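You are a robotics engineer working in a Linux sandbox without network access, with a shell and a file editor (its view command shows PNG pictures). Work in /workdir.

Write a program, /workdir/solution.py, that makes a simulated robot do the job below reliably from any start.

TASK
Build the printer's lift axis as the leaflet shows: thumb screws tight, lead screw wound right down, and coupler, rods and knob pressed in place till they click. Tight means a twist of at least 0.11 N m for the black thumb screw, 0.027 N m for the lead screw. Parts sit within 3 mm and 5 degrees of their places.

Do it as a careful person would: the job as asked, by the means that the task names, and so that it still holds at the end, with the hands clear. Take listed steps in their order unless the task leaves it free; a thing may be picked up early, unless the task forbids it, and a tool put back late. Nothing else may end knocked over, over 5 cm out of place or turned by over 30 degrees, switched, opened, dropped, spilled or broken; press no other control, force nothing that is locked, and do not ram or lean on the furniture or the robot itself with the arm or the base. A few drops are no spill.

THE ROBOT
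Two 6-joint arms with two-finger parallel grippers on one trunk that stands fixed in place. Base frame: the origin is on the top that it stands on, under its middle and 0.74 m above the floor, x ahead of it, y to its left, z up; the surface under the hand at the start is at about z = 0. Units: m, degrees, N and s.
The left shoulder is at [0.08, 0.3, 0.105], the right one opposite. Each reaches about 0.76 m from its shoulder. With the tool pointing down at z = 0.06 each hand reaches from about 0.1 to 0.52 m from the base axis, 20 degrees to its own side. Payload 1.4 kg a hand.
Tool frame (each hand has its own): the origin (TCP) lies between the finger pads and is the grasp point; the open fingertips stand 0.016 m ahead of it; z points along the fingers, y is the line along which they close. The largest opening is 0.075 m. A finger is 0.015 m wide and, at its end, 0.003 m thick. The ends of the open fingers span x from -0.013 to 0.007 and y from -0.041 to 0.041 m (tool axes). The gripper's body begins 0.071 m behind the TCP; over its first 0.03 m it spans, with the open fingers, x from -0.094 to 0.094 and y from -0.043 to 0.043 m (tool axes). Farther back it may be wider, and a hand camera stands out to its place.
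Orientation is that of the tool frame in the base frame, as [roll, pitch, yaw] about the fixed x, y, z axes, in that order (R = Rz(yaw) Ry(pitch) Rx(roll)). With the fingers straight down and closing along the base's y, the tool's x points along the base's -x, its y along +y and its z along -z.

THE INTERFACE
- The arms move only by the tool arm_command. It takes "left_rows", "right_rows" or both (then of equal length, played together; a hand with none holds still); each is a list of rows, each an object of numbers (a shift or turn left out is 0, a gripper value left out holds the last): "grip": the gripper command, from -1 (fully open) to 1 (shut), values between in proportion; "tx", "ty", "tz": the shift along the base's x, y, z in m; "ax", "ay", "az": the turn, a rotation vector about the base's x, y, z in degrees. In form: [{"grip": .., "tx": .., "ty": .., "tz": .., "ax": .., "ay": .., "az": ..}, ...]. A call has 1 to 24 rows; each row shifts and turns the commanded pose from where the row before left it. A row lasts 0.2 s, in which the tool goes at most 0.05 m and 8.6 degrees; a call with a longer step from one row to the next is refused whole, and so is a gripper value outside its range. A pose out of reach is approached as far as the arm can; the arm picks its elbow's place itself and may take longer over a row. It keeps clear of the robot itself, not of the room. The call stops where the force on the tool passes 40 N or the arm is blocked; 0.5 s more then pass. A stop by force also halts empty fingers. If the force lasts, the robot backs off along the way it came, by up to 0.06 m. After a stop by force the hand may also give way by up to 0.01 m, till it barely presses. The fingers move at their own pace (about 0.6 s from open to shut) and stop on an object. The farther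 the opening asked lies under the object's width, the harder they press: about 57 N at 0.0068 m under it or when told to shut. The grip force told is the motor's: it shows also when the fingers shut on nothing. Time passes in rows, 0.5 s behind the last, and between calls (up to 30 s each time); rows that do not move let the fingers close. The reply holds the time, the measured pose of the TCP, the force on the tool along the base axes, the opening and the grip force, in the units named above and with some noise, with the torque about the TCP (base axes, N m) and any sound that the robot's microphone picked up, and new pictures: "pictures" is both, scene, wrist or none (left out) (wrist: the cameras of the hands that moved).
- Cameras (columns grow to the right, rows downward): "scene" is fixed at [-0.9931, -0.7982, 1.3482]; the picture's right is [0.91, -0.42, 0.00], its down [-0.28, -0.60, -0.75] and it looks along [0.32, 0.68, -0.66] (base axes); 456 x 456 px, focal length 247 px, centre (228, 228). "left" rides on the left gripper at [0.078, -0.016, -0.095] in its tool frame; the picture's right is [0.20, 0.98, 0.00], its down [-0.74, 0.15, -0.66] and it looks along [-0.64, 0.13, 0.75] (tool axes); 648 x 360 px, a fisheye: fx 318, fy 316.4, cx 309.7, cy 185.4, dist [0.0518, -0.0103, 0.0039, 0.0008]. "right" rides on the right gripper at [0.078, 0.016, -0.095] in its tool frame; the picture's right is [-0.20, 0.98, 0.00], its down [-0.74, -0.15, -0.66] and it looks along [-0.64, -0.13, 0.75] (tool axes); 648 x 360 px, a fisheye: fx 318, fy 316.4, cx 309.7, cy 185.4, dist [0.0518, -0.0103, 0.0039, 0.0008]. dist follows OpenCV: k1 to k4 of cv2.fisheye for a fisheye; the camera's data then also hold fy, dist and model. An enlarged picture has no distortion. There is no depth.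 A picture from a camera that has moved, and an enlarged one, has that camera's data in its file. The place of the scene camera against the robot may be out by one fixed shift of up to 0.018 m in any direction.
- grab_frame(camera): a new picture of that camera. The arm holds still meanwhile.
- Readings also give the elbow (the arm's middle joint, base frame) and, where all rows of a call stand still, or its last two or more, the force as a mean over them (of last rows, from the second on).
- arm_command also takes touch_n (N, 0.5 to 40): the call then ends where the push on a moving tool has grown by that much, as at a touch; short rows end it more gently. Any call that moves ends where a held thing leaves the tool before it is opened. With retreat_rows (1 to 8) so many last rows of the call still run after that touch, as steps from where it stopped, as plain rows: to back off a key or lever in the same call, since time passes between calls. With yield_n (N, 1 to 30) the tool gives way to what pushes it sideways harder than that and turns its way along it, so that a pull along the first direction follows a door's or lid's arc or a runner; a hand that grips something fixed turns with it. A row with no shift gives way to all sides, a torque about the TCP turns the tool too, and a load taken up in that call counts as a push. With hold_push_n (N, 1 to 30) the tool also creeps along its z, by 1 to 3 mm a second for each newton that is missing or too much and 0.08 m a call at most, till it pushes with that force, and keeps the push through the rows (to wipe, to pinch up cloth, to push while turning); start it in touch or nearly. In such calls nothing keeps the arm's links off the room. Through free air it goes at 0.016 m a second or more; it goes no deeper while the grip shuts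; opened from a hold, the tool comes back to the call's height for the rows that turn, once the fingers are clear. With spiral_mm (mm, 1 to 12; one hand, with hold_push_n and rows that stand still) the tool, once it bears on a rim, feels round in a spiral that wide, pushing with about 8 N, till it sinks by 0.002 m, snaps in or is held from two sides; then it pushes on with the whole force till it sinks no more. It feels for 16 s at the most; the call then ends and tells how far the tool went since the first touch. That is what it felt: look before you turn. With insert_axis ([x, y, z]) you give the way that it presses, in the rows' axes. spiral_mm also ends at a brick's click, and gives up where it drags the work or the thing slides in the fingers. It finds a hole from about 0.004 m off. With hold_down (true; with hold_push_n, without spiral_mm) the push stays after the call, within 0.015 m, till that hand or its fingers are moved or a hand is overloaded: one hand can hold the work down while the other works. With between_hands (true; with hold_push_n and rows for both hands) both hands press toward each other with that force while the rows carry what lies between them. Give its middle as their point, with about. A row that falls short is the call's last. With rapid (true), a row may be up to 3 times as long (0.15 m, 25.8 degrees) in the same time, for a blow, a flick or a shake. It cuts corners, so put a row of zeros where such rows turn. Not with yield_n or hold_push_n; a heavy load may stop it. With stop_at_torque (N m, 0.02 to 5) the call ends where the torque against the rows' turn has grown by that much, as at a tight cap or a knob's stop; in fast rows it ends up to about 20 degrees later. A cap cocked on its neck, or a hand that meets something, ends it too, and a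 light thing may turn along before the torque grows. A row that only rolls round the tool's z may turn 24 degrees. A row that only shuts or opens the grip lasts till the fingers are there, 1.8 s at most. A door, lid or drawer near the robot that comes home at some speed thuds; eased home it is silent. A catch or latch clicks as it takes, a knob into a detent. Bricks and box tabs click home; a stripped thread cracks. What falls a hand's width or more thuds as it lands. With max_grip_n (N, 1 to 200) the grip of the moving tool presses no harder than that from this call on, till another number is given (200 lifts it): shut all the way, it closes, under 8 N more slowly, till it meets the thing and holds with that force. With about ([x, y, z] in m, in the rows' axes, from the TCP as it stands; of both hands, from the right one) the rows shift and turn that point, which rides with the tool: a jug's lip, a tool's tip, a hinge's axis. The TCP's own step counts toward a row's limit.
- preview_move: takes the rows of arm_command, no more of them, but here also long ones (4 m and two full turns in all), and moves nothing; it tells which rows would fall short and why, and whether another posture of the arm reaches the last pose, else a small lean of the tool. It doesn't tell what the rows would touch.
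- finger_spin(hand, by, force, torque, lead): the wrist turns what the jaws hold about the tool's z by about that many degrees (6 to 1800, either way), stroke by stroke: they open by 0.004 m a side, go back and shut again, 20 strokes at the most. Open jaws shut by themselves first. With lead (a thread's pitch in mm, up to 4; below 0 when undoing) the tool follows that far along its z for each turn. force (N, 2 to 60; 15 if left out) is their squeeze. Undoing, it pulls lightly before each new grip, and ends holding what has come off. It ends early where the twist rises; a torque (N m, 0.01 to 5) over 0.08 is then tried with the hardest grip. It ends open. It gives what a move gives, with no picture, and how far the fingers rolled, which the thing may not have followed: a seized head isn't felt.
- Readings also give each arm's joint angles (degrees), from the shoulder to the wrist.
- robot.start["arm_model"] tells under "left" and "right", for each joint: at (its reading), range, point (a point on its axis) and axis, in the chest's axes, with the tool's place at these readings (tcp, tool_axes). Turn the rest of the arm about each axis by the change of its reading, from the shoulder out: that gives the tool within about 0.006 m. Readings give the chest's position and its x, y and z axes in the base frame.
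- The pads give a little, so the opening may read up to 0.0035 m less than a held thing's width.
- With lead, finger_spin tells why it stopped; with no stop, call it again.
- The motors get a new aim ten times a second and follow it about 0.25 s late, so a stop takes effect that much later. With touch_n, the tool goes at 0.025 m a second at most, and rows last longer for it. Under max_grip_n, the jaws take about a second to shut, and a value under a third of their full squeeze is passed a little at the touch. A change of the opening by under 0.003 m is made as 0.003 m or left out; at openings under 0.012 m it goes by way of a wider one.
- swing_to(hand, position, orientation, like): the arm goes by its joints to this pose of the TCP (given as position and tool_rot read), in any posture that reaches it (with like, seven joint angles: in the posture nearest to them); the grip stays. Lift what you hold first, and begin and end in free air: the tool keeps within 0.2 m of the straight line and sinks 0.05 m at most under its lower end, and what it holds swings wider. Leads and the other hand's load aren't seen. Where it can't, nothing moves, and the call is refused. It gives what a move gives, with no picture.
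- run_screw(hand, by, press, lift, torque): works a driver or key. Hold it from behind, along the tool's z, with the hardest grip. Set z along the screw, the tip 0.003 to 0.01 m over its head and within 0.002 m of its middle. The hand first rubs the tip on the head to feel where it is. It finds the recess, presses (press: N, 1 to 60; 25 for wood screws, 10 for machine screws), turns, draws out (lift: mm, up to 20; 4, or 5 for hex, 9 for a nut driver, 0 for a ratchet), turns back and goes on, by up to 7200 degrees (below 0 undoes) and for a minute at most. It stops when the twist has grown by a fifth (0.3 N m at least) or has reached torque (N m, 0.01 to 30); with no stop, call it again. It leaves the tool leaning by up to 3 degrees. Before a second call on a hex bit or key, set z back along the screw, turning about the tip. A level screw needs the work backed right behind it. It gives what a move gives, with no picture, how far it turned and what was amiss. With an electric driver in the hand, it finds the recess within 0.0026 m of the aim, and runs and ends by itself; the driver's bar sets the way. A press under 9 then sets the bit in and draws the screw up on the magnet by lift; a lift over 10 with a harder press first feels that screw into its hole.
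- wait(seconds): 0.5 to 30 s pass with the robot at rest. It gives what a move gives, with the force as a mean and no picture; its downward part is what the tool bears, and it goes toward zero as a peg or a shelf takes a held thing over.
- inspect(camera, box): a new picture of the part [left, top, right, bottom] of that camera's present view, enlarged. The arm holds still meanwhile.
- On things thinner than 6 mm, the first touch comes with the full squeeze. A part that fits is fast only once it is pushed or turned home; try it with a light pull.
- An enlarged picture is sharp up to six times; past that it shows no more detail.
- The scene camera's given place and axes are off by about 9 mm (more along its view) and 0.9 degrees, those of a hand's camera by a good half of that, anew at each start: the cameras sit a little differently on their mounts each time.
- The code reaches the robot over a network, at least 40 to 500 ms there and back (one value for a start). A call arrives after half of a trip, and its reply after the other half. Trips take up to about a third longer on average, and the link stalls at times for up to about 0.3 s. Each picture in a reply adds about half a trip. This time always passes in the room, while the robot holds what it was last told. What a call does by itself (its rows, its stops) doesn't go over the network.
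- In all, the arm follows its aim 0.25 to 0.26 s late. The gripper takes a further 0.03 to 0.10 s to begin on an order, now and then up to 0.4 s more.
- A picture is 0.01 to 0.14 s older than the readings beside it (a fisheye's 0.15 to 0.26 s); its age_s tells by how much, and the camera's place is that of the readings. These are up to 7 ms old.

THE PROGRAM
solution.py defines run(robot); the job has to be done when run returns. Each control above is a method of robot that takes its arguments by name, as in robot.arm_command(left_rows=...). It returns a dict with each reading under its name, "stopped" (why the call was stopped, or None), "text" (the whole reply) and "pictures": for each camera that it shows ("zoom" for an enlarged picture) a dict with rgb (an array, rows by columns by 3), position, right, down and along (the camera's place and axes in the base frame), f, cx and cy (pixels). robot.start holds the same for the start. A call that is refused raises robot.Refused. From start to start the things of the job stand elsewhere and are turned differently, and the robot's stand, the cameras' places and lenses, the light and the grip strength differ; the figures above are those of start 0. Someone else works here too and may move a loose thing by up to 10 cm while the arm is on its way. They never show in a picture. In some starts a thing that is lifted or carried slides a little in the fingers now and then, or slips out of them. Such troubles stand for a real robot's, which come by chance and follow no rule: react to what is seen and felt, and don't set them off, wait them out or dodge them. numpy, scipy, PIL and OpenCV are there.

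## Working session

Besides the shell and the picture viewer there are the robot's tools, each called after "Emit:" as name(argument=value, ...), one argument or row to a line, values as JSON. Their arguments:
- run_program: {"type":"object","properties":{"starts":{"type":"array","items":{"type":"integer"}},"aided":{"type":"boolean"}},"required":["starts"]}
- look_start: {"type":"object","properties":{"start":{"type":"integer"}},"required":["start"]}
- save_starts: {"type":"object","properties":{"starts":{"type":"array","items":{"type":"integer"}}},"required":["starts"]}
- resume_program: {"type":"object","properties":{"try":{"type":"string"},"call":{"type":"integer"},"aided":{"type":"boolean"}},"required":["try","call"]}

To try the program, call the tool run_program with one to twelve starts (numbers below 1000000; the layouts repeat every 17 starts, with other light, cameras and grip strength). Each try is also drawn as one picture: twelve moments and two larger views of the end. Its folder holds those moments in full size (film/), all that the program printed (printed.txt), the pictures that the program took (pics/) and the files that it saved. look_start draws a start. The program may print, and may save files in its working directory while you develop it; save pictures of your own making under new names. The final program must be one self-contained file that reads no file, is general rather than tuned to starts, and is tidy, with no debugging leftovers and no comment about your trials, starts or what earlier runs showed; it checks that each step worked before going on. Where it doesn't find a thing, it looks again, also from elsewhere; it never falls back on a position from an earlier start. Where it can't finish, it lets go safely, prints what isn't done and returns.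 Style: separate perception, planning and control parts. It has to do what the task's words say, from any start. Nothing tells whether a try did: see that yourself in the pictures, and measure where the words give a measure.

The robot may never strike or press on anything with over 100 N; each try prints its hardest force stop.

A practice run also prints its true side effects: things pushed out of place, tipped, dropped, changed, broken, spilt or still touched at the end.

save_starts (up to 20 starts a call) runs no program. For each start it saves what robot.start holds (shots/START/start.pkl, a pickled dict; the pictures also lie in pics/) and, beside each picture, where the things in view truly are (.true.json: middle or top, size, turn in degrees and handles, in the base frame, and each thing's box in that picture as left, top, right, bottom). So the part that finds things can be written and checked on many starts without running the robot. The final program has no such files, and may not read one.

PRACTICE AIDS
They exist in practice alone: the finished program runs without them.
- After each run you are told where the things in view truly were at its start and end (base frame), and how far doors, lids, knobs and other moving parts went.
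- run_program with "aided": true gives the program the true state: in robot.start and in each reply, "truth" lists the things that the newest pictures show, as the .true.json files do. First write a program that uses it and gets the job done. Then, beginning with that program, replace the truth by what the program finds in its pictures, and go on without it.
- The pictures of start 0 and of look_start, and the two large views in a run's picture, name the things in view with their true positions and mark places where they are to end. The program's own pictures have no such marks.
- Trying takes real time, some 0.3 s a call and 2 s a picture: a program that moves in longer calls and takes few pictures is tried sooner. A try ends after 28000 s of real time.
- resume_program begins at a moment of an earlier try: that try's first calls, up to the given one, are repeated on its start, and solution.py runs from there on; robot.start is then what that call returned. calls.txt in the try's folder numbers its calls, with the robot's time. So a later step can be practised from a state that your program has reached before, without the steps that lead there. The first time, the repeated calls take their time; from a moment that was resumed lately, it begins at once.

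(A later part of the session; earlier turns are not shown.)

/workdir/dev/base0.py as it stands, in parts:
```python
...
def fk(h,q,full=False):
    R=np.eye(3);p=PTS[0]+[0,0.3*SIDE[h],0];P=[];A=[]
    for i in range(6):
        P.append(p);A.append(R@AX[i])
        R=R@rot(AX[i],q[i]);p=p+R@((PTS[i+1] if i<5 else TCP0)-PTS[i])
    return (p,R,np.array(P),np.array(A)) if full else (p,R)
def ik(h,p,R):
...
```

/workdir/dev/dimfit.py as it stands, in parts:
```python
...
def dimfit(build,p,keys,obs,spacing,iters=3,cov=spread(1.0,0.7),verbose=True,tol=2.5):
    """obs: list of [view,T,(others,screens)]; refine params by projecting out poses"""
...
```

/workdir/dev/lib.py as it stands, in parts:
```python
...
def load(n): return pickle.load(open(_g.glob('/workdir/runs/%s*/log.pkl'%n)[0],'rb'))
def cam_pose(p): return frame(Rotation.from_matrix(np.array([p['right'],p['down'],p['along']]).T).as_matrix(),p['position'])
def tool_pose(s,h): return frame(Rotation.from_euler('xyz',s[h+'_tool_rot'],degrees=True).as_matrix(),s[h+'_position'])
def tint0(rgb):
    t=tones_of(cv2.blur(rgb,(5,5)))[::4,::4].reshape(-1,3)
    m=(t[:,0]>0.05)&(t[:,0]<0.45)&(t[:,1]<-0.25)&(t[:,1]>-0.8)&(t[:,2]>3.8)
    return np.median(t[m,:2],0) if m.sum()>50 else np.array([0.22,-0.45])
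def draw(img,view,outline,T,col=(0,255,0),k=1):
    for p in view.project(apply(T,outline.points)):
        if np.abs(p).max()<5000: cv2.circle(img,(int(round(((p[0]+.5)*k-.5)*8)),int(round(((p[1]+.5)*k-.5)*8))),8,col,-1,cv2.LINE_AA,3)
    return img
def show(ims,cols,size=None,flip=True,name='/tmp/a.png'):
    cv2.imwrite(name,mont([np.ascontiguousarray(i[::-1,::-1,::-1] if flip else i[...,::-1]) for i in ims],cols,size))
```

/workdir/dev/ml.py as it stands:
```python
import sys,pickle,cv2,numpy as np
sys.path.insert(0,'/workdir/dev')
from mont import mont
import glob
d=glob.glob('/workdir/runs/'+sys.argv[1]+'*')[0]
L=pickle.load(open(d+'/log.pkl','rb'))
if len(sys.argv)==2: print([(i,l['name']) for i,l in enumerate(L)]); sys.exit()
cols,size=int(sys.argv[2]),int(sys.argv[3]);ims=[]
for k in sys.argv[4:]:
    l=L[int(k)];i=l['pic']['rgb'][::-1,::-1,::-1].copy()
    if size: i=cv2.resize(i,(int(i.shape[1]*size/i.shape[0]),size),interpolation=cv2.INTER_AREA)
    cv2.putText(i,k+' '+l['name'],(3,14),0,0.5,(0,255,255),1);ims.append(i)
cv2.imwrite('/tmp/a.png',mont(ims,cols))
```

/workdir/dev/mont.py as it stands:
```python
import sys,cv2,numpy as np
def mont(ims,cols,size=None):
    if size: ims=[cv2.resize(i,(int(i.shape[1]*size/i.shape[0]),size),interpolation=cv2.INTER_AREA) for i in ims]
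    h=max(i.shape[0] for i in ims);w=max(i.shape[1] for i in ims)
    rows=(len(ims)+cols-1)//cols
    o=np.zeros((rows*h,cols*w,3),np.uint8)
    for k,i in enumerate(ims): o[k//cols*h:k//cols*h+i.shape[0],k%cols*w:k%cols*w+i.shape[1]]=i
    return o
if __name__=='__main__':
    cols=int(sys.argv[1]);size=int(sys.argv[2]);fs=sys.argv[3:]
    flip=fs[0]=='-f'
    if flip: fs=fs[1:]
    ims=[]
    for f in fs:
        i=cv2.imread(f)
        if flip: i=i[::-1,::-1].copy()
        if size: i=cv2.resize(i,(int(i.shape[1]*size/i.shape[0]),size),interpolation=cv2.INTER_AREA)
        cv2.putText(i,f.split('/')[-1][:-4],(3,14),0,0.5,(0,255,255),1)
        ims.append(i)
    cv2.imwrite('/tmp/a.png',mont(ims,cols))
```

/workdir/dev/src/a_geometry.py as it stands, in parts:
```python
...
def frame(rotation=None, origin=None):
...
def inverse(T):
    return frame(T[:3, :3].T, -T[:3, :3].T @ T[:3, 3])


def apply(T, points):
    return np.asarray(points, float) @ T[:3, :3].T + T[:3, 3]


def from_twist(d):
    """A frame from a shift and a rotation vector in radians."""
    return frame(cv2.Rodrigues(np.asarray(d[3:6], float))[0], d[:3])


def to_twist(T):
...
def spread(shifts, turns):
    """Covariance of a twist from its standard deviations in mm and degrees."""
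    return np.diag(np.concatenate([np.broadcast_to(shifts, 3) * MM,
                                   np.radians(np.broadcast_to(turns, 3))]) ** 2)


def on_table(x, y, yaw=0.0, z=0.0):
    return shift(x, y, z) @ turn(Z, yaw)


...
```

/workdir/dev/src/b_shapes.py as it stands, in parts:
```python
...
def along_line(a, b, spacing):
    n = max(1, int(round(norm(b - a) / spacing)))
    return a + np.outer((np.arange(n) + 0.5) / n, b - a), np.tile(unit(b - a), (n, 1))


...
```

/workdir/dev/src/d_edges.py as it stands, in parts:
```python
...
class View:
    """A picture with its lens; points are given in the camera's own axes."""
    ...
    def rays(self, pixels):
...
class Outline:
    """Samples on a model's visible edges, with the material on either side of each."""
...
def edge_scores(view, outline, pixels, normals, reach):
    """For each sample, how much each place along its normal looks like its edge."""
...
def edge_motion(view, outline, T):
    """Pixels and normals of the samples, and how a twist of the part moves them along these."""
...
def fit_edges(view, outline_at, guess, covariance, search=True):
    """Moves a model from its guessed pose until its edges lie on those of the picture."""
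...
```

View /tmp/a.png

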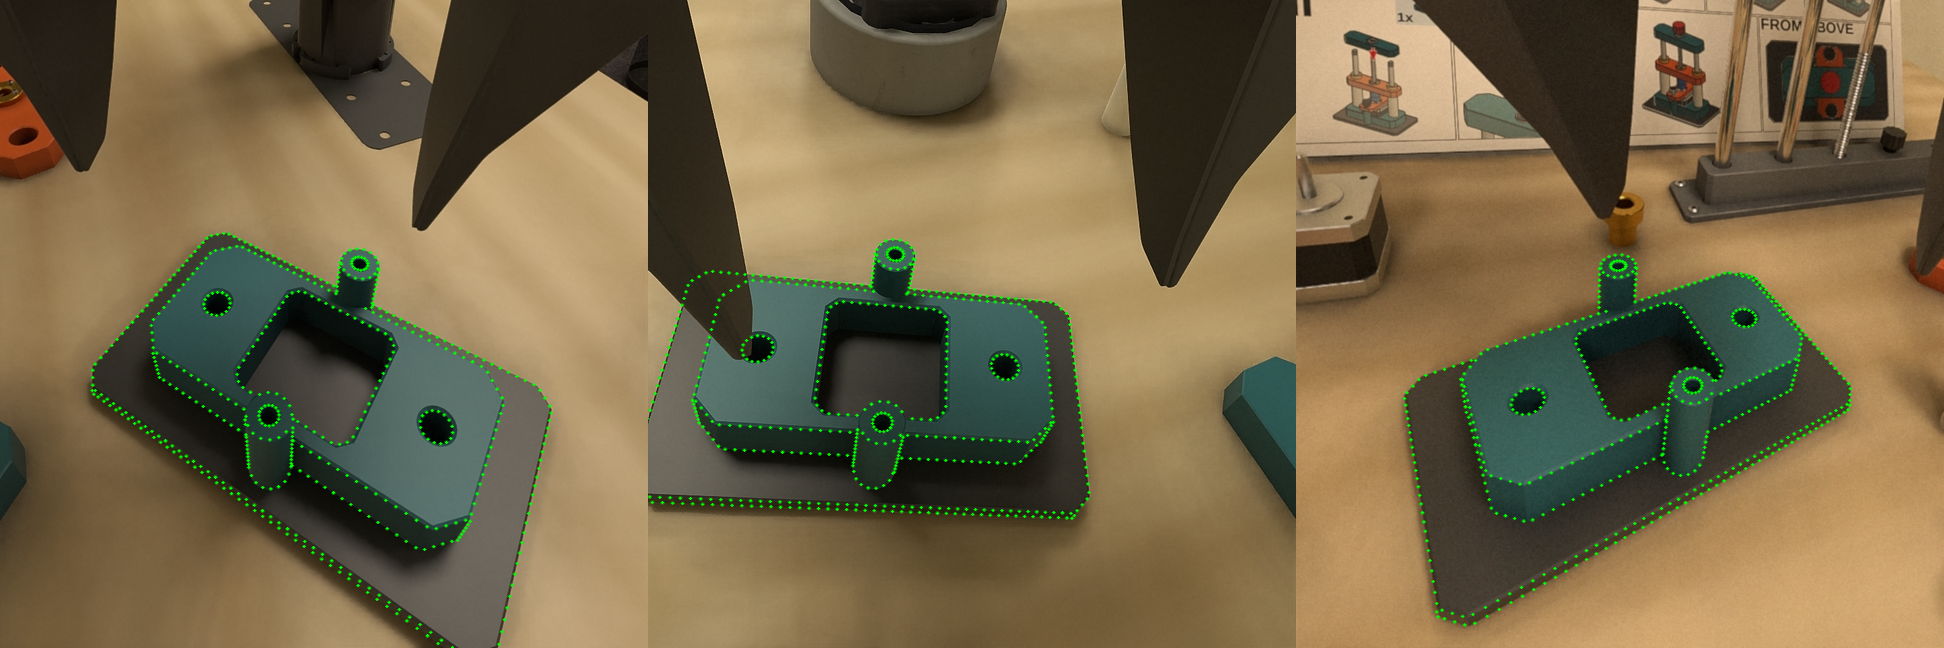

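```bash
cd /workdir/dev; cat > errfit.py <<'E'
from lib import *
import base0 as B
from scipy.optimize import least_squares
R=pickle.load(open('footposes.pkl','rb'))
def fkT(h,q):
    p,Rm=B.fk(h,q);return frame(Rm,p)
def grav(h,q):
    p,Rm,P,A=B.fk(h,q,True)
    coms=[(1,(P[1]+P[2])/2,1.3),(2,(P[2]+P[3])/2,1.0),(3,(P[3]+P[4])/2,0.47),(4,P[5],0.37),(5,p+Rm@[-0.04,0,-0.09],0.7)]
    return np.array([sum(m*A[j]@np.cross(c-P[j],[0,0,-9.81]) for k,c,m in coms if k>=j) for j in range(6)])
def prep(st,h):
    D=[r for r in R[st] if r['h']==h and r['sup']>0.7]
    for r in D:
        r['tool']=tool_pose(r['state'],h);r['q']=B.ik(h,r['tool'][:3,3],r['tool'][:3,:3]);r['g']=grav(h,r['q']);r['mount']=inverse(r['tool'])@r['cam']
        r['s']=np.clip((r['qcmd']-r['q']),-1,1)
    return D
if __name__=='__main__':
  for st in R:
    for h in ('left','right'):
        D=prep(st,h);M=D[0]['mount'];W=D[0]['W']
        E=np.array([to_twist(inverse(r['tool'])@W@inverse(r['T'])@inverse(M)) for r in D])*[1e3,1e3,1e3,57.3,57.3,57.3]
        print(st,h,len(D),'raw tool err mean',E.mean(0).round(1),'sd',E.std(0).round(1))
        for mode in ('off','grav','hyst'):
            def res(x,raw=False):
                Wf=W@on_table(x[12]*MM,x[13]*MM,x[14]);o=[]
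                for r in D:
                    q=r['q']+x[:6]
                    if mode!='off': q=q+x[15:21]*r['g']
                    if mode=='hyst': q=q+x[21:27]*r['s']
                    C=fkT(h,q)@M@from_twist(x[6:12]*[MM,MM,MM,.01745,.01745,.01745])
                    e=to_twist(inverse(Wf)@C@r['T']);o.append(e*[1e3,1e3,1e3,57.3,57.3,57.3])
                o=np.array(o)
                if raw: return o
                return np.r_[(o/[.5,.5,.5,.2,.2,.15]).ravel(),x[:6]/3,x[6:9]/4,x[9:12]/0.5,x[12:15]/0.3,x[15:]/2]
            s=least_squares(res,np.zeros(27),loss='soft_l1');x=s.x
            print('  ',mode,'rms',res(x,True).std(0).round(2),'off',x[:6].round(1),'cam',x[6:12].round(1),*( ['k',x[15:21].round(2)] if mode!='off' else []),*( ['hy',x[21:27].round(2)] if mode=='hyst' else []))
E
time python3 errfit.py | sed 's/  */ /g'
```

```text
6 left 33 raw tool err mean [ 2.8 1. 12.2 0.5 2.1 2.5] sd [1.6 2.3 1.6 1.1 0.3 0.4]
 off rms [0.67 1.24 1.09 0.14 0.25 0.26] off [ 0.3 1.1 0.5 0.3 -1. 3.3] cam [-2.7 0.6 5.6 0.3 -0. 0.2]
 grav rms [0.53 1.23 1. 0.14 0.22 0.25] off [ 0.3 0.4 -3.8 1. -1.1 3.1] cam [-2.6 -2. 8.6 0.2 -0.1 0.1] k [-0. 0.08 0.67 0.09 0.61 -0.44]
 hyst rms [0.47 1.09 0.96 0.16 0.2 0.23] off [ 0.3 0.5 -3.6 1. -1.1 3. ] cam [-2.7 -1.9 8.1 0.1 -0.1 0.1] k [-0. 0.09 0.64 0.12 0.69 -0.53] hy [-0.26 -0.08 -0.05 -0.03 -0.13 -0.11]
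6 right 33 raw tool err mean [-3.4 4.2 -1. 0.9 -1.3 0.2] sd [5. 2.9 1.1 0.9 0.5 0.4]
 off rms [0.79 0.77 0.73 0.16 0.12 0.22] off [ 1.3 0.2 1. -2.6 0.1 -0.1] cam [ 0.9 3. -5.4 -0.5 -0.2 -0.2]
 grav rms [0.65 0.67 0.61 0.17 0.15 0.22] off [ 1.7 -1.4 2.8 -2.4 0.1 0.2] cam [ 0.9 2.9 -4.7 -0.5 -0.2 -0.2] k [ 0. 0.18 -0.22 1. 0.76 -0.32]
 hyst rms [0.49 0.57 0.6 0.17 0.13 0.19] off [ 1.7 -1.4 3.1 -2.4 0.1 0.1] cam [ 0.8 2.9 -4.7 -0.5 -0.2 -0.2] k [ 0. 0.17 -0.29 1.08 0.49 -0.32] hy [-0.2 -0.04 -0.05 -0.11 -0.08 -0.1 ]
15 left 33 raw tool err mean [-1.5 -7.4 12.2 1.5 -0.8 -7. ] sd [3.4 2. 2. 0.5 0.7 0.2]
 off rms [0.77 0.72 0.46 0.12 0.15 0.19] off [ 0.6 0.4 0.7 -0.8 2. -6.1] cam [ 0.7 -0.6 9.6 0.3 -0.1 -0.2]
 grav rms [0.72 0.77 0.31 0.16 0.17 0.19] off [ 0.8 -2.6 3. -1.2 2. -6.4] cam [ 0.6 -1.3 10.6 0.3 -0.1 -0.2] k [-0. 0.17 -0.08 0.41 1.3 -0.11]
 hyst rms [0.53 0.57 0.32 0.18 0.16 0.15] off [ 0.7 -2.6 3.1 -1.2 2. -6.4] cam [ 0.8 -1.3 10.3 0.3 -0.1 -0.2] k [-0. 0.18 -0.11 0.41 1.58 -0.24] hy [-0.27 -0.04 -0.02 -0.02 -0.09 -0.05]
15 right 31 raw tool err mean [-17.7 3.5 5.6 1.6 -4. -4.1] sd [15.8 11.1 3.2 4. 2. 1. ]
 off rms [0.55 0.94 0.82 0.24 0.16 0.18] off [ 5.2 -0.2 0.7 -6.8 -0.5 -3.5] cam [-4.2 1.2 4.6 -0. -0. 0. ]
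 grav rms [0.5 1.04 0.79 0.21 0.25 0.18] off [ 5.2 -1.9 3.1 -7. -0.3 -3.1] cam [-4.4 2.5 3.8 -0. 0. 0.1] k [-0. 0.17 -0.23 0.58 0.45 0.09]
 hyst rms [0.49 0.98 0.78 0.21 0.22 0.12] off [ 5.2 -1.6 2.5 -7. -0.4 -3.2] cam [-4.4 2.3 3.7 -0. 0. 0.1] k [-0. 0.15 -0.16 0.44 0.38 0.12] hy [-0.18 -0.02 -0. 0.02 -0.05 -0.09]
3 left 33 raw tool err mean [-4.5 -6.5 3. -3. -0.1 2.9] sd [3.9 3.6 1.8 1.3 2.8 0.3]
 off rms [0.51 0.83 0.83 0.17 0.16 0.16] off [-2.5 0.1 1. -2.2 -4.1 1.1] cam [-4.6 3.7 -0.1 0.4 0.3 0.5]
 grav rms [0.43 0.84 0.65 0.17 0.12 0.16] off [-2.6 -1. -0.7 -1.7 -4.2 1.1] cam [-4.2 1.7 2. 0.4 0.2 0.4] k [-0. 0.11 0.27 0.37 0.6 0.14]
 hyst rms [0.36 0.72 0.63 0.17 0.12 0.15] off [-2.6 -1.1 -0.8 -1.7 -4.2 1.1] cam [-4.2 1.9 2. 0.4 0.2 0.4] k [0. 0.11 0.31 0.31 0.69 0.09] hy [-0.25 -0.02 -0.01 -0. -0.09 -0.09]
3 right 33 raw tool err mean [ 5.1 -10.7 10.9 -0.5 2.7 0.3] sd [6.8 6. 3.1 2.7 1.1 1.1]
 off rms [0.92 0.86 0.59 0.16 0.19 0.15] off [-1.6 0.6 1.5 2.2 -0.8 -0.4] cam [-1.5 0.2 4.5 -0.3 0. 0.1]
 grav rms [0.96 0.7 0.6 0.13 0.16 0.15] off [-2. 1.5 -2.7 3.4 -0.7 -0.5] cam [-1.9 -3.6 8.2 -0.5 0.1 0.1] k [ 0. -0.04 0.44 0.38 0.94 -0.18]
 hyst rms [0.84 0.64 0.58 0.14 0.17 0.14] off [-2. 1.5 -2.9 3.4 -0.7 -0.5] cam [-1.8 -3.6 8.5 -0.5 0.1 0.1] k [-0. -0.03 0.47 0.41 1.02 -0.08] hy [-0.23 -0.07 -0.02 -0.05 -0.08 -0.02]
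13 left 31 raw tool err mean [-7.8 -9.8 3.5 0.8 -3.7 -1.8] sd [10.5 7.4 2.9 2.6 1.8 0.8]
 off rms [0.95 0.56 0.45 0.17 0.15 0.19] off [-1.1 0.3 0.5 -4.8 2.7 -1.3] cam [ 3.4 0.7 0.2 -0.2 -0.1 -0.3]
 grav rms [0.96 0.55 0.35 0.15 0.13 0.2 ] off [-1.3 -1.9 1.7 -4.4 2.7 -1.4] cam [ 3.7 -2.2 2.5 -0.3 -0.2 -0.4] k [ 0. 0.15 -0.11 0.76 1.72 0.15]
 hyst rms [0.94 0.56 0.36 0.17 0.11 0.18] off [-1.3 -2.2 2.1 -4.4 2.7 -1.4] cam [ 3.8 -2.3 2.6 -0.3 -0.2 -0.4] k [ 0. 0.17 -0.14 0.81 1.51 0.15] hy [-0.17 0.01 0.02 0. -0.02 -0.05]
13 right 32 raw tool err mean [ 0.9 -4.7 3.5 2.4 1.1 -3.1] sd [1.7 1. 1.7 1. 2.3 0.2]
 off rms [0.88 0.99 0.79 0.12 0.18 0.22] off [ 1.3 0.5 0.7 -0.6 3.1 -2.2] cam [-0.3 1.4 -1. 0.2 -0.5 -0.5]
 grav rms [0.58 0.91 0.72 0.12 0.17 0.22] off [ 1.3 0.1 -1.7 -0.2 3.1 -2.1] cam [-0.4 0.1 0.7 0.2 -0.5 -0.5] k [-0. 0.06 0.38 0.54 0.05 -0.07]
 hyst rms [0.51 0.74 0.71 0.12 0.14 0.15] off [ 1.3 0.3 -1.2 -0.3 3.1 -2.2] cam [-0.5 0.1 0.5 0.2 -0.5 -0.5] k [-0. 0.04 0.3 0.52 0.08 -0.23] hy [-0.25 -0.05 -0.09 -0.11 -0.04 -0.13]
real	0m40.726s
user	0m40.784s
sys	0m0.063s
```

```bash
cd /workdir/dev
cat > /tmp/t.py <<'E'
import sys; sys.path.insert(0,'/workdir/dev')
from lib import *
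L=load('007')
def ray(i,u,v):
    vw=View(L[i]['pic'],np.zeros(2));u=(u%600+.5)*648/600;v=(v%600+.5)*648/600
    return vw.rays(np.array([648-u-.5,648-v-.5]))
M=inverse(tool_pose(L[17]['state'],'right'))@cam_pose(L[17]['pic']);print(M)
def tri(obs,s):
    A=np.zeros((3,3));b=np.zeros(3)
    for i,u,v,w in obs:
        d=M[:3,:3]@ray(i,u,v);o=M[:3,3]-s*w/2*Y;P=np.eye(3)-np.outer(d,d);A+=P;b+=P@o
    x=np.linalg.solve(A,b);return (x*1000).round(1)
a,b=0.0748,0.0108
for n,p,q in (('tipin',(1030,535),(1176,1110)),('tipout',(1017,536),(1162,1110)),('kink',(960,463),(1135,1037)),('kink2',(705,266),(972,837)),('padtop',(887,247),(1137,824))):
    print(n,tri([(18,*p,a),(26,*q,b)],1))
for n,p,q in (('tipin',(245,505),(94,1131)),('tipout',(253,504),(108,1131)),('tipfar',(226,463),(81,1080)),('kink',(322,403),(150,1026)),('kink2',(490,212),(279,830)),('padtop',(387,178),(146,800)),('topout',(583,33),(335,648)),('ledgeout',(555,89),(316,707)),('ledgein',(428,97),(168,716))):
    print(n,tri([(17,*p,a),(25,*q,b)],-1))
E
python3 /tmp/t.py;  python3 ml.py 007 2 0 16 20 24 28
```

```text
[[-0.2036 -0.739  -0.6421  0.0777]
 [ 0.979  -0.1541 -0.1332  0.0154]
 [-0.0005 -0.6558  0.7549 -0.094 ]
 [ 0.      0.      0.      1.    ]]
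tipin [ 3.1  0.1 14.6]
tipout [ 1.9  3.1 15.6]
kink [  2.6   7.1 -11. ]
kink2 [  2.3  24.8 -53.7]
padtop [  3.    3.2 -53.8]
tipin [ 2.2  0.3 15.9]
tipout [-0.1 -3.3 19.8]
tipfar [-9.6  0.3 14.9]
kink [  1.1  -9.3 -10.6]
kink2 [  1.8 -23.9 -46. ]
padtop [  3.5  -4.  -53.4]
topout [  0.6 -25.7 -67.6]
ledgeout [  1.8 -24.6 -61.9]
ledgein [  3.2  -5.8 -62.9]
```

View /tmp/a.png

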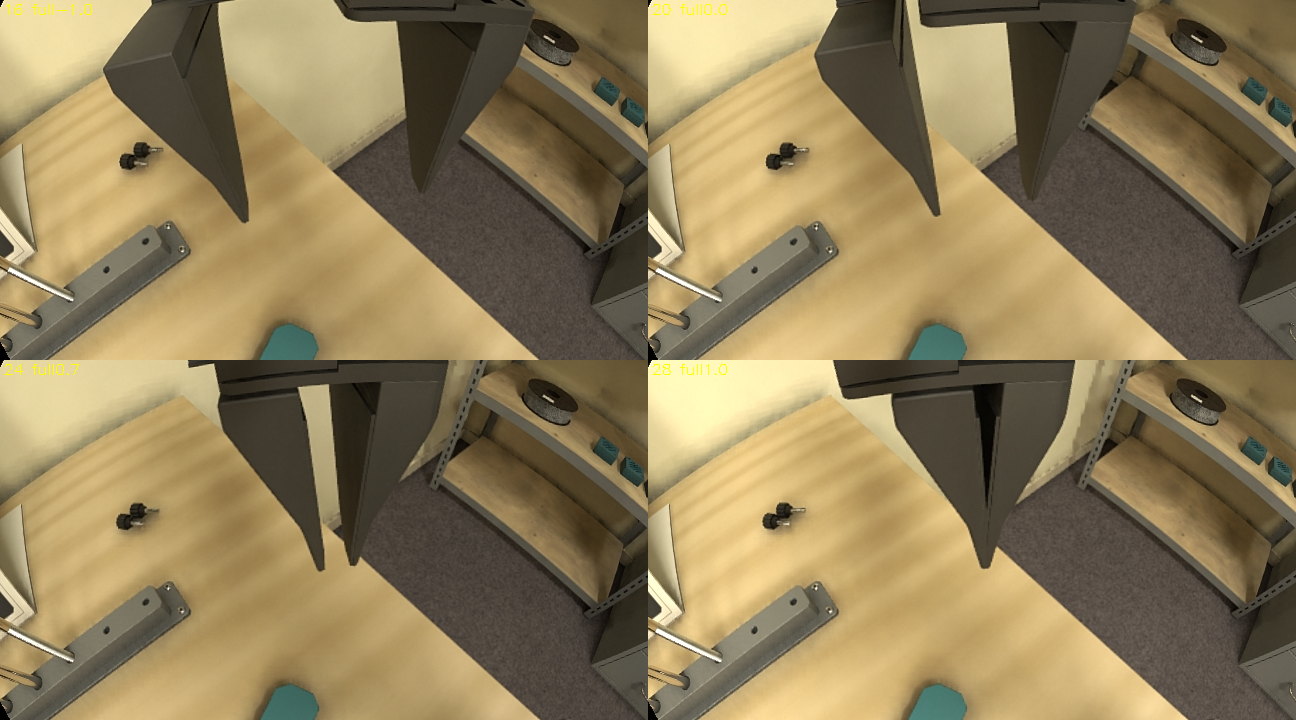

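```bash
cd /workdir/dev; cat > fingfit.py <<'E'
from lib import *
from scipy.optimize import least_squares
def segs(p,w,s):
    P=lambda x,y,z: np.array([x,s*(y+w/2/MM),z])*MM
    xf=p['xf'];sl=lambda z:(16-z)*p['sl']
    return [(P(xf,p['yt'],14.5),P(xf,p['yk'],p['zk']),1),(P(xf,p['yk'],p['zk']),P(xf,p['y2'],p['z2']),1),(P(xf,p['y2'],p['z2']),P(xf,p['y3'],-61),1),
            (P(xf-1,0,16),P(p['xb'],0,16),-1),(P(p['xb'],0,16),P(p['xb2'],sl(-15),-15),-1),(P(p['xb2'],sl(-15),-15),P(p['xb3'],sl(-40),-40),-1)]
def outline(p,w,T):
    pts=[];tan=[];bef=[]
    for s in (1,-1):
        for a,b,o in segs(p,w,s):
            P,t=along_line(a,b,0.0015)
            ac=np.cross(apply(T,P),t@T[:3,:3].T)@T[:3,:3]
            pts.append(P);tan.append(t);bef.append(ac[:,1]*s*o>0)
    b=np.concatenate(bef)
    return Outline(np.vstack(pts),np.vstack(tan),np.where(b,'dark',''),np.where(b,'','dark'),np.ones(len(b)))
p=dict(xf=6.5,yt=3.2,yk=7.3,zk=-11,y2=24.8,z2=-53.7,y3=25.3,xb=-5.6,xb2=-25,xb3=-45,sl=0.05)
obs=[]
for st in range(17):
    d=pickle.load(open(f'../shots/{st}/start.pkl','rb'))
    for h in('left','right'):
        pic=d['pictures'][h];v=View(pic,tint0(pic['rgb']));T0=inverse(cam_pose(pic))@tool_pose(d,h)
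        obs.append([v,T0,T0,d[h+'_gripper_width']])
L=load('007')
for i in (17,18,21,22):
    l=L[i];T0=inverse(cam_pose(l['pic']))@tool_pose(l['state'],'right');obs.append([View(l['pic'],tint0(L[16]['pic']['rgb'])),T0,T0,l['state']['right_gripper_width']])
keys=['yt','yk','zk','y2','z2','y3','xb','xb2','xb3','sl']
cov=spread(4,0.6)
for it in range(6):
    H=np.zeros((len(keys),)*2);g=np.zeros(len(keys));E=[];sup=[]
    for o in obs:
        v,_,T0,w=o
        f=fit_edges(v,lambda T:outline(p,w,T),T0,cov);T=o[1]=f.pose;sup.append(f.support);E.append(to_twist(inverse(T0)@T))
        if f.support<0.5: continue
        ol=outline(p,w,T);px,n,J,u=edge_motion(v,ol,T)
        pl,sc,_=edge_scores(v,ol,px,n,8);pull=sc*np.exp(-0.5*(pl/2)**2);b=pull.argmax(1);r=pl[np.arange(len(b)),b];s=pull.max(1);W=u*s/(s+.15)/(1+r*r)
        K=[]
        for k in keys:
            q=dict(p);e=1e-3*(0.01 if k=='sl' else 1);q[k]+=e;K.append((J[:,:3]*(outline(q,w,T).points-ol.points)).sum(1)/1e-3)
        K=np.array(K).T;A=J.T@(J*W[:,None])+np.linalg.inv(cov);Bm=J.T@(K*W[:,None]);Ai=np.linalg.inv(A)
        H+=K.T@(K*W[:,None])-Bm.T@Ai@Bm;g+=K.T@(W*r)-Bm.T@Ai@(J.T@(W*r)-np.linalg.inv(cov)@E[-1])
    d=np.linalg.solve(H+np.eye(len(keys))*0.5,g)
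    for k,x in zip(keys,d): p[k]+=x*(0.01 if k=='sl' else 1)
    E=np.array(E)*[1e3,1e3,1e3,57.3,57.3,57.3]
    print(np.mean(sup).round(2),{k:round(float(p[k]),3) for k in keys},'mean',E[:34].mean(0).round(2),'sd',E[:34].std(0).round(2))
print(np.round(sup,2));print(E[-4:].round(2))
show([draw(o[0].rgb.copy(),o[0],outline(p,o[3],o[1]),o[1]) for o in (obs[34],obs[35],obs[4],obs[11])],2)
E
python3 fingfit.py
```

```text
0.7 {'yt': 2.371, 'yk': 7.422, 'zk': -13.283, 'y2': 23.305, 'z2': -52.192, 'y3': 23.717, 'xb': -3.553, 'xb2': -28.596, 'xb3': -49.564, 'sl': 0.041} mean [-3.54  0.79  9.35  0.06  0.65 -0.1 ] sd [4.31 3.11 4.65 0.51 0.29 0.27]
0.83 {'yt': 2.762, 'yk': 7.582, 'zk': -11.423, 'y2': 23.234, 'z2': -49.072, 'y3': 23.524, 'xb': -4.046, 'xb2': -32.592, 'xb3': -53.327, 'sl': 0.045} mean [-1.81  0.85  5.58  0.1   0.12  0.04] sd [4.27 3.12 4.78 0.37 0.28 0.26]
0.91 {'yt': 3.001, 'yk': 7.543, 'zk': -10.289, 'y2': 23.369, 'z2': -48.131, 'y3': 23.439, 'xb': -5.1, 'xb2': -34.263, 'xb3': -54.982, 'sl': 0.05} mean [-1.48  0.87  1.78  0.09  0.09  0.05] sd [4.26 3.14 4.81 0.37 0.28 0.21]
0.9 {'yt': 3.089, 'yk': 7.552, 'zk': -10.026, 'y2': 23.477, 'z2': -48.078, 'y3': 23.461, 'xb': -5.369, 'xb2': -34.72, 'xb3': -55.826, 'sl': 0.054} mean [-1.52  0.86  0.77  0.09  0.13  0.04] sd [4.26 3.13 4.82 0.38 0.28 0.25]Traceback (most recent call last):
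  File "/workdir/dev/fingfit.py", line 39, in <module>
    q=dict(p);e=1e-3*(0.01 if k=='sl' else 1);q[k]+=e;K.append((J[:,:3]*(outline(q,w,T).points-ol.points)).sum(1)/1e-3)
                                                                         ~~~~~~~~~~~~~~~~~~~~~^~~~~~~~~~
ValueError: operands could not be broadcast together with shapes (220,3) (222,3) 
```

View /tmp/a.png

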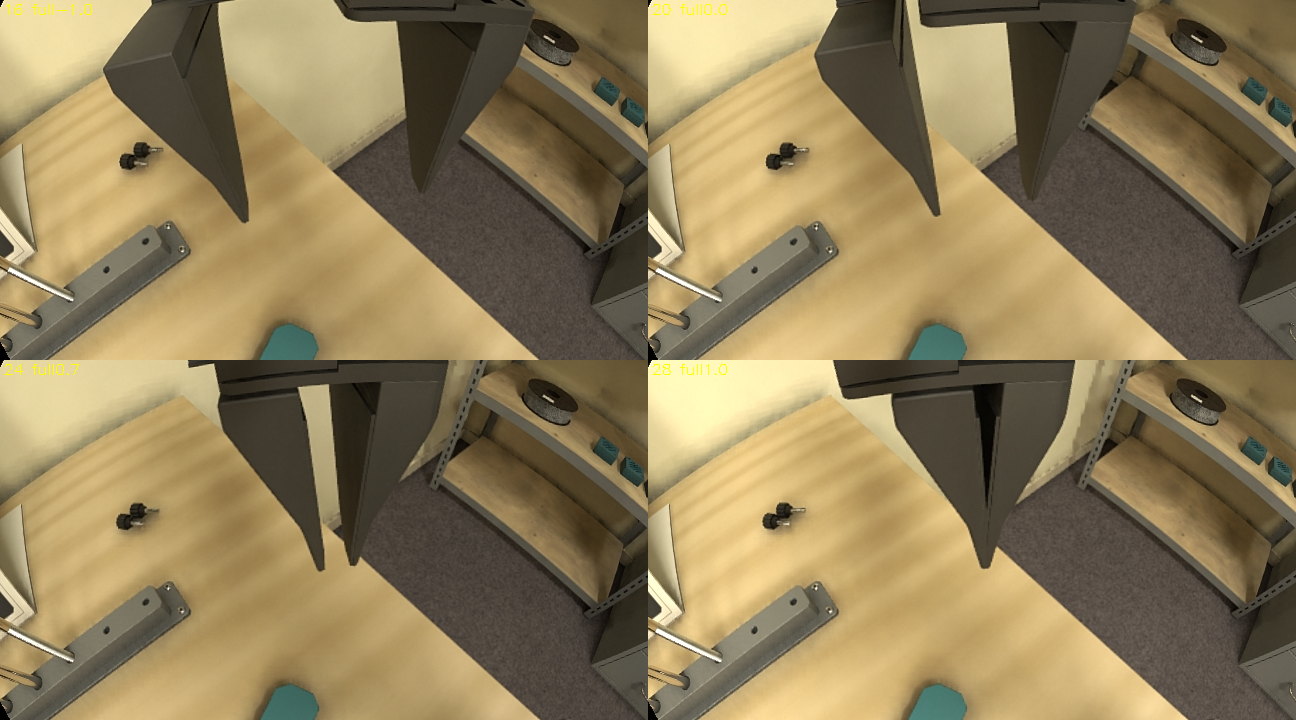

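```bash
cd /workdir/dev; sed -i 's/along_line(a,b,0.0015)/along_line(a,b,norm(b-a)\/[18,26,6,8,22,12][len(pts)%6])/; s/^p=dict(xf.*/p=dict(xf=6.0,yt=3.09,yk=7.55,zk=-10,y2=23.5,z2=-48,y3=23.5,xb=-5.8,xb2=-35.2,xb3=-56.3,sl=0.054)/' fingfit.py; python3 fingfit.py | tail -8
```

```text
0.91 {'yt': 3.118, 'yk': 7.542, 'zk': -9.915, 'y2': 23.568, 'z2': -48.27, 'y3': 23.343, 'xb': -6.006, 'xb2': -35.317, 'xb3': -56.363, 'sl': 0.054} mean [-1.1   0.86  0.58  0.09  0.12  0.03] sd [4.27 3.14 4.83 0.38 0.29 0.3 ]
0.91 {'yt': 3.118, 'yk': 7.541, 'zk': -9.909, 'y2': 23.58, 'z2': -48.299, 'y3': 23.338, 'xb': -6.007, 'xb2': -35.317, 'xb3': -56.366, 'sl': 0.054} mean [-1.1   0.86  0.58  0.09  0.12  0.03] sd [4.27 3.14 4.83 0.38 0.29 0.31]
0.91 {'yt': 3.118, 'yk': 7.541, 'zk': -9.905, 'y2': 23.587, 'z2': -48.313, 'y3': 23.338, 'xb': -6.008, 'xb2': -35.318, 'xb3': -56.366, 'sl': 0.054} mean [-1.1   0.86  0.58  0.09  0.12  0.03] sd [4.27 3.14 4.83 0.38 0.29 0.31]
[0.85 0.96 0.93 0.96 0.85 0.92 0.88 0.88 0.96 0.96 0.82 0.83 0.89 0.96 0.82 0.92 0.92 0.94 0.9  0.9  0.89 0.96 0.93 0.95 0.91 0.94 0.84 0.95 0.91 0.96 0.93 0.86 0.92 0.96 0.92 0.98 0.86 0.98]
[[-3.58  0.24  0.12 -0.24 -0.09  0.28]
 [ 1.31 -1.29 -7.56 -0.3  -0.05  0.37]
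 [-2.58  0.7  -1.43 -0.36 -0.3   0.09]
 [ 1.21 -0.1  -7.45 -0.26 -0.01  0.68]]
```

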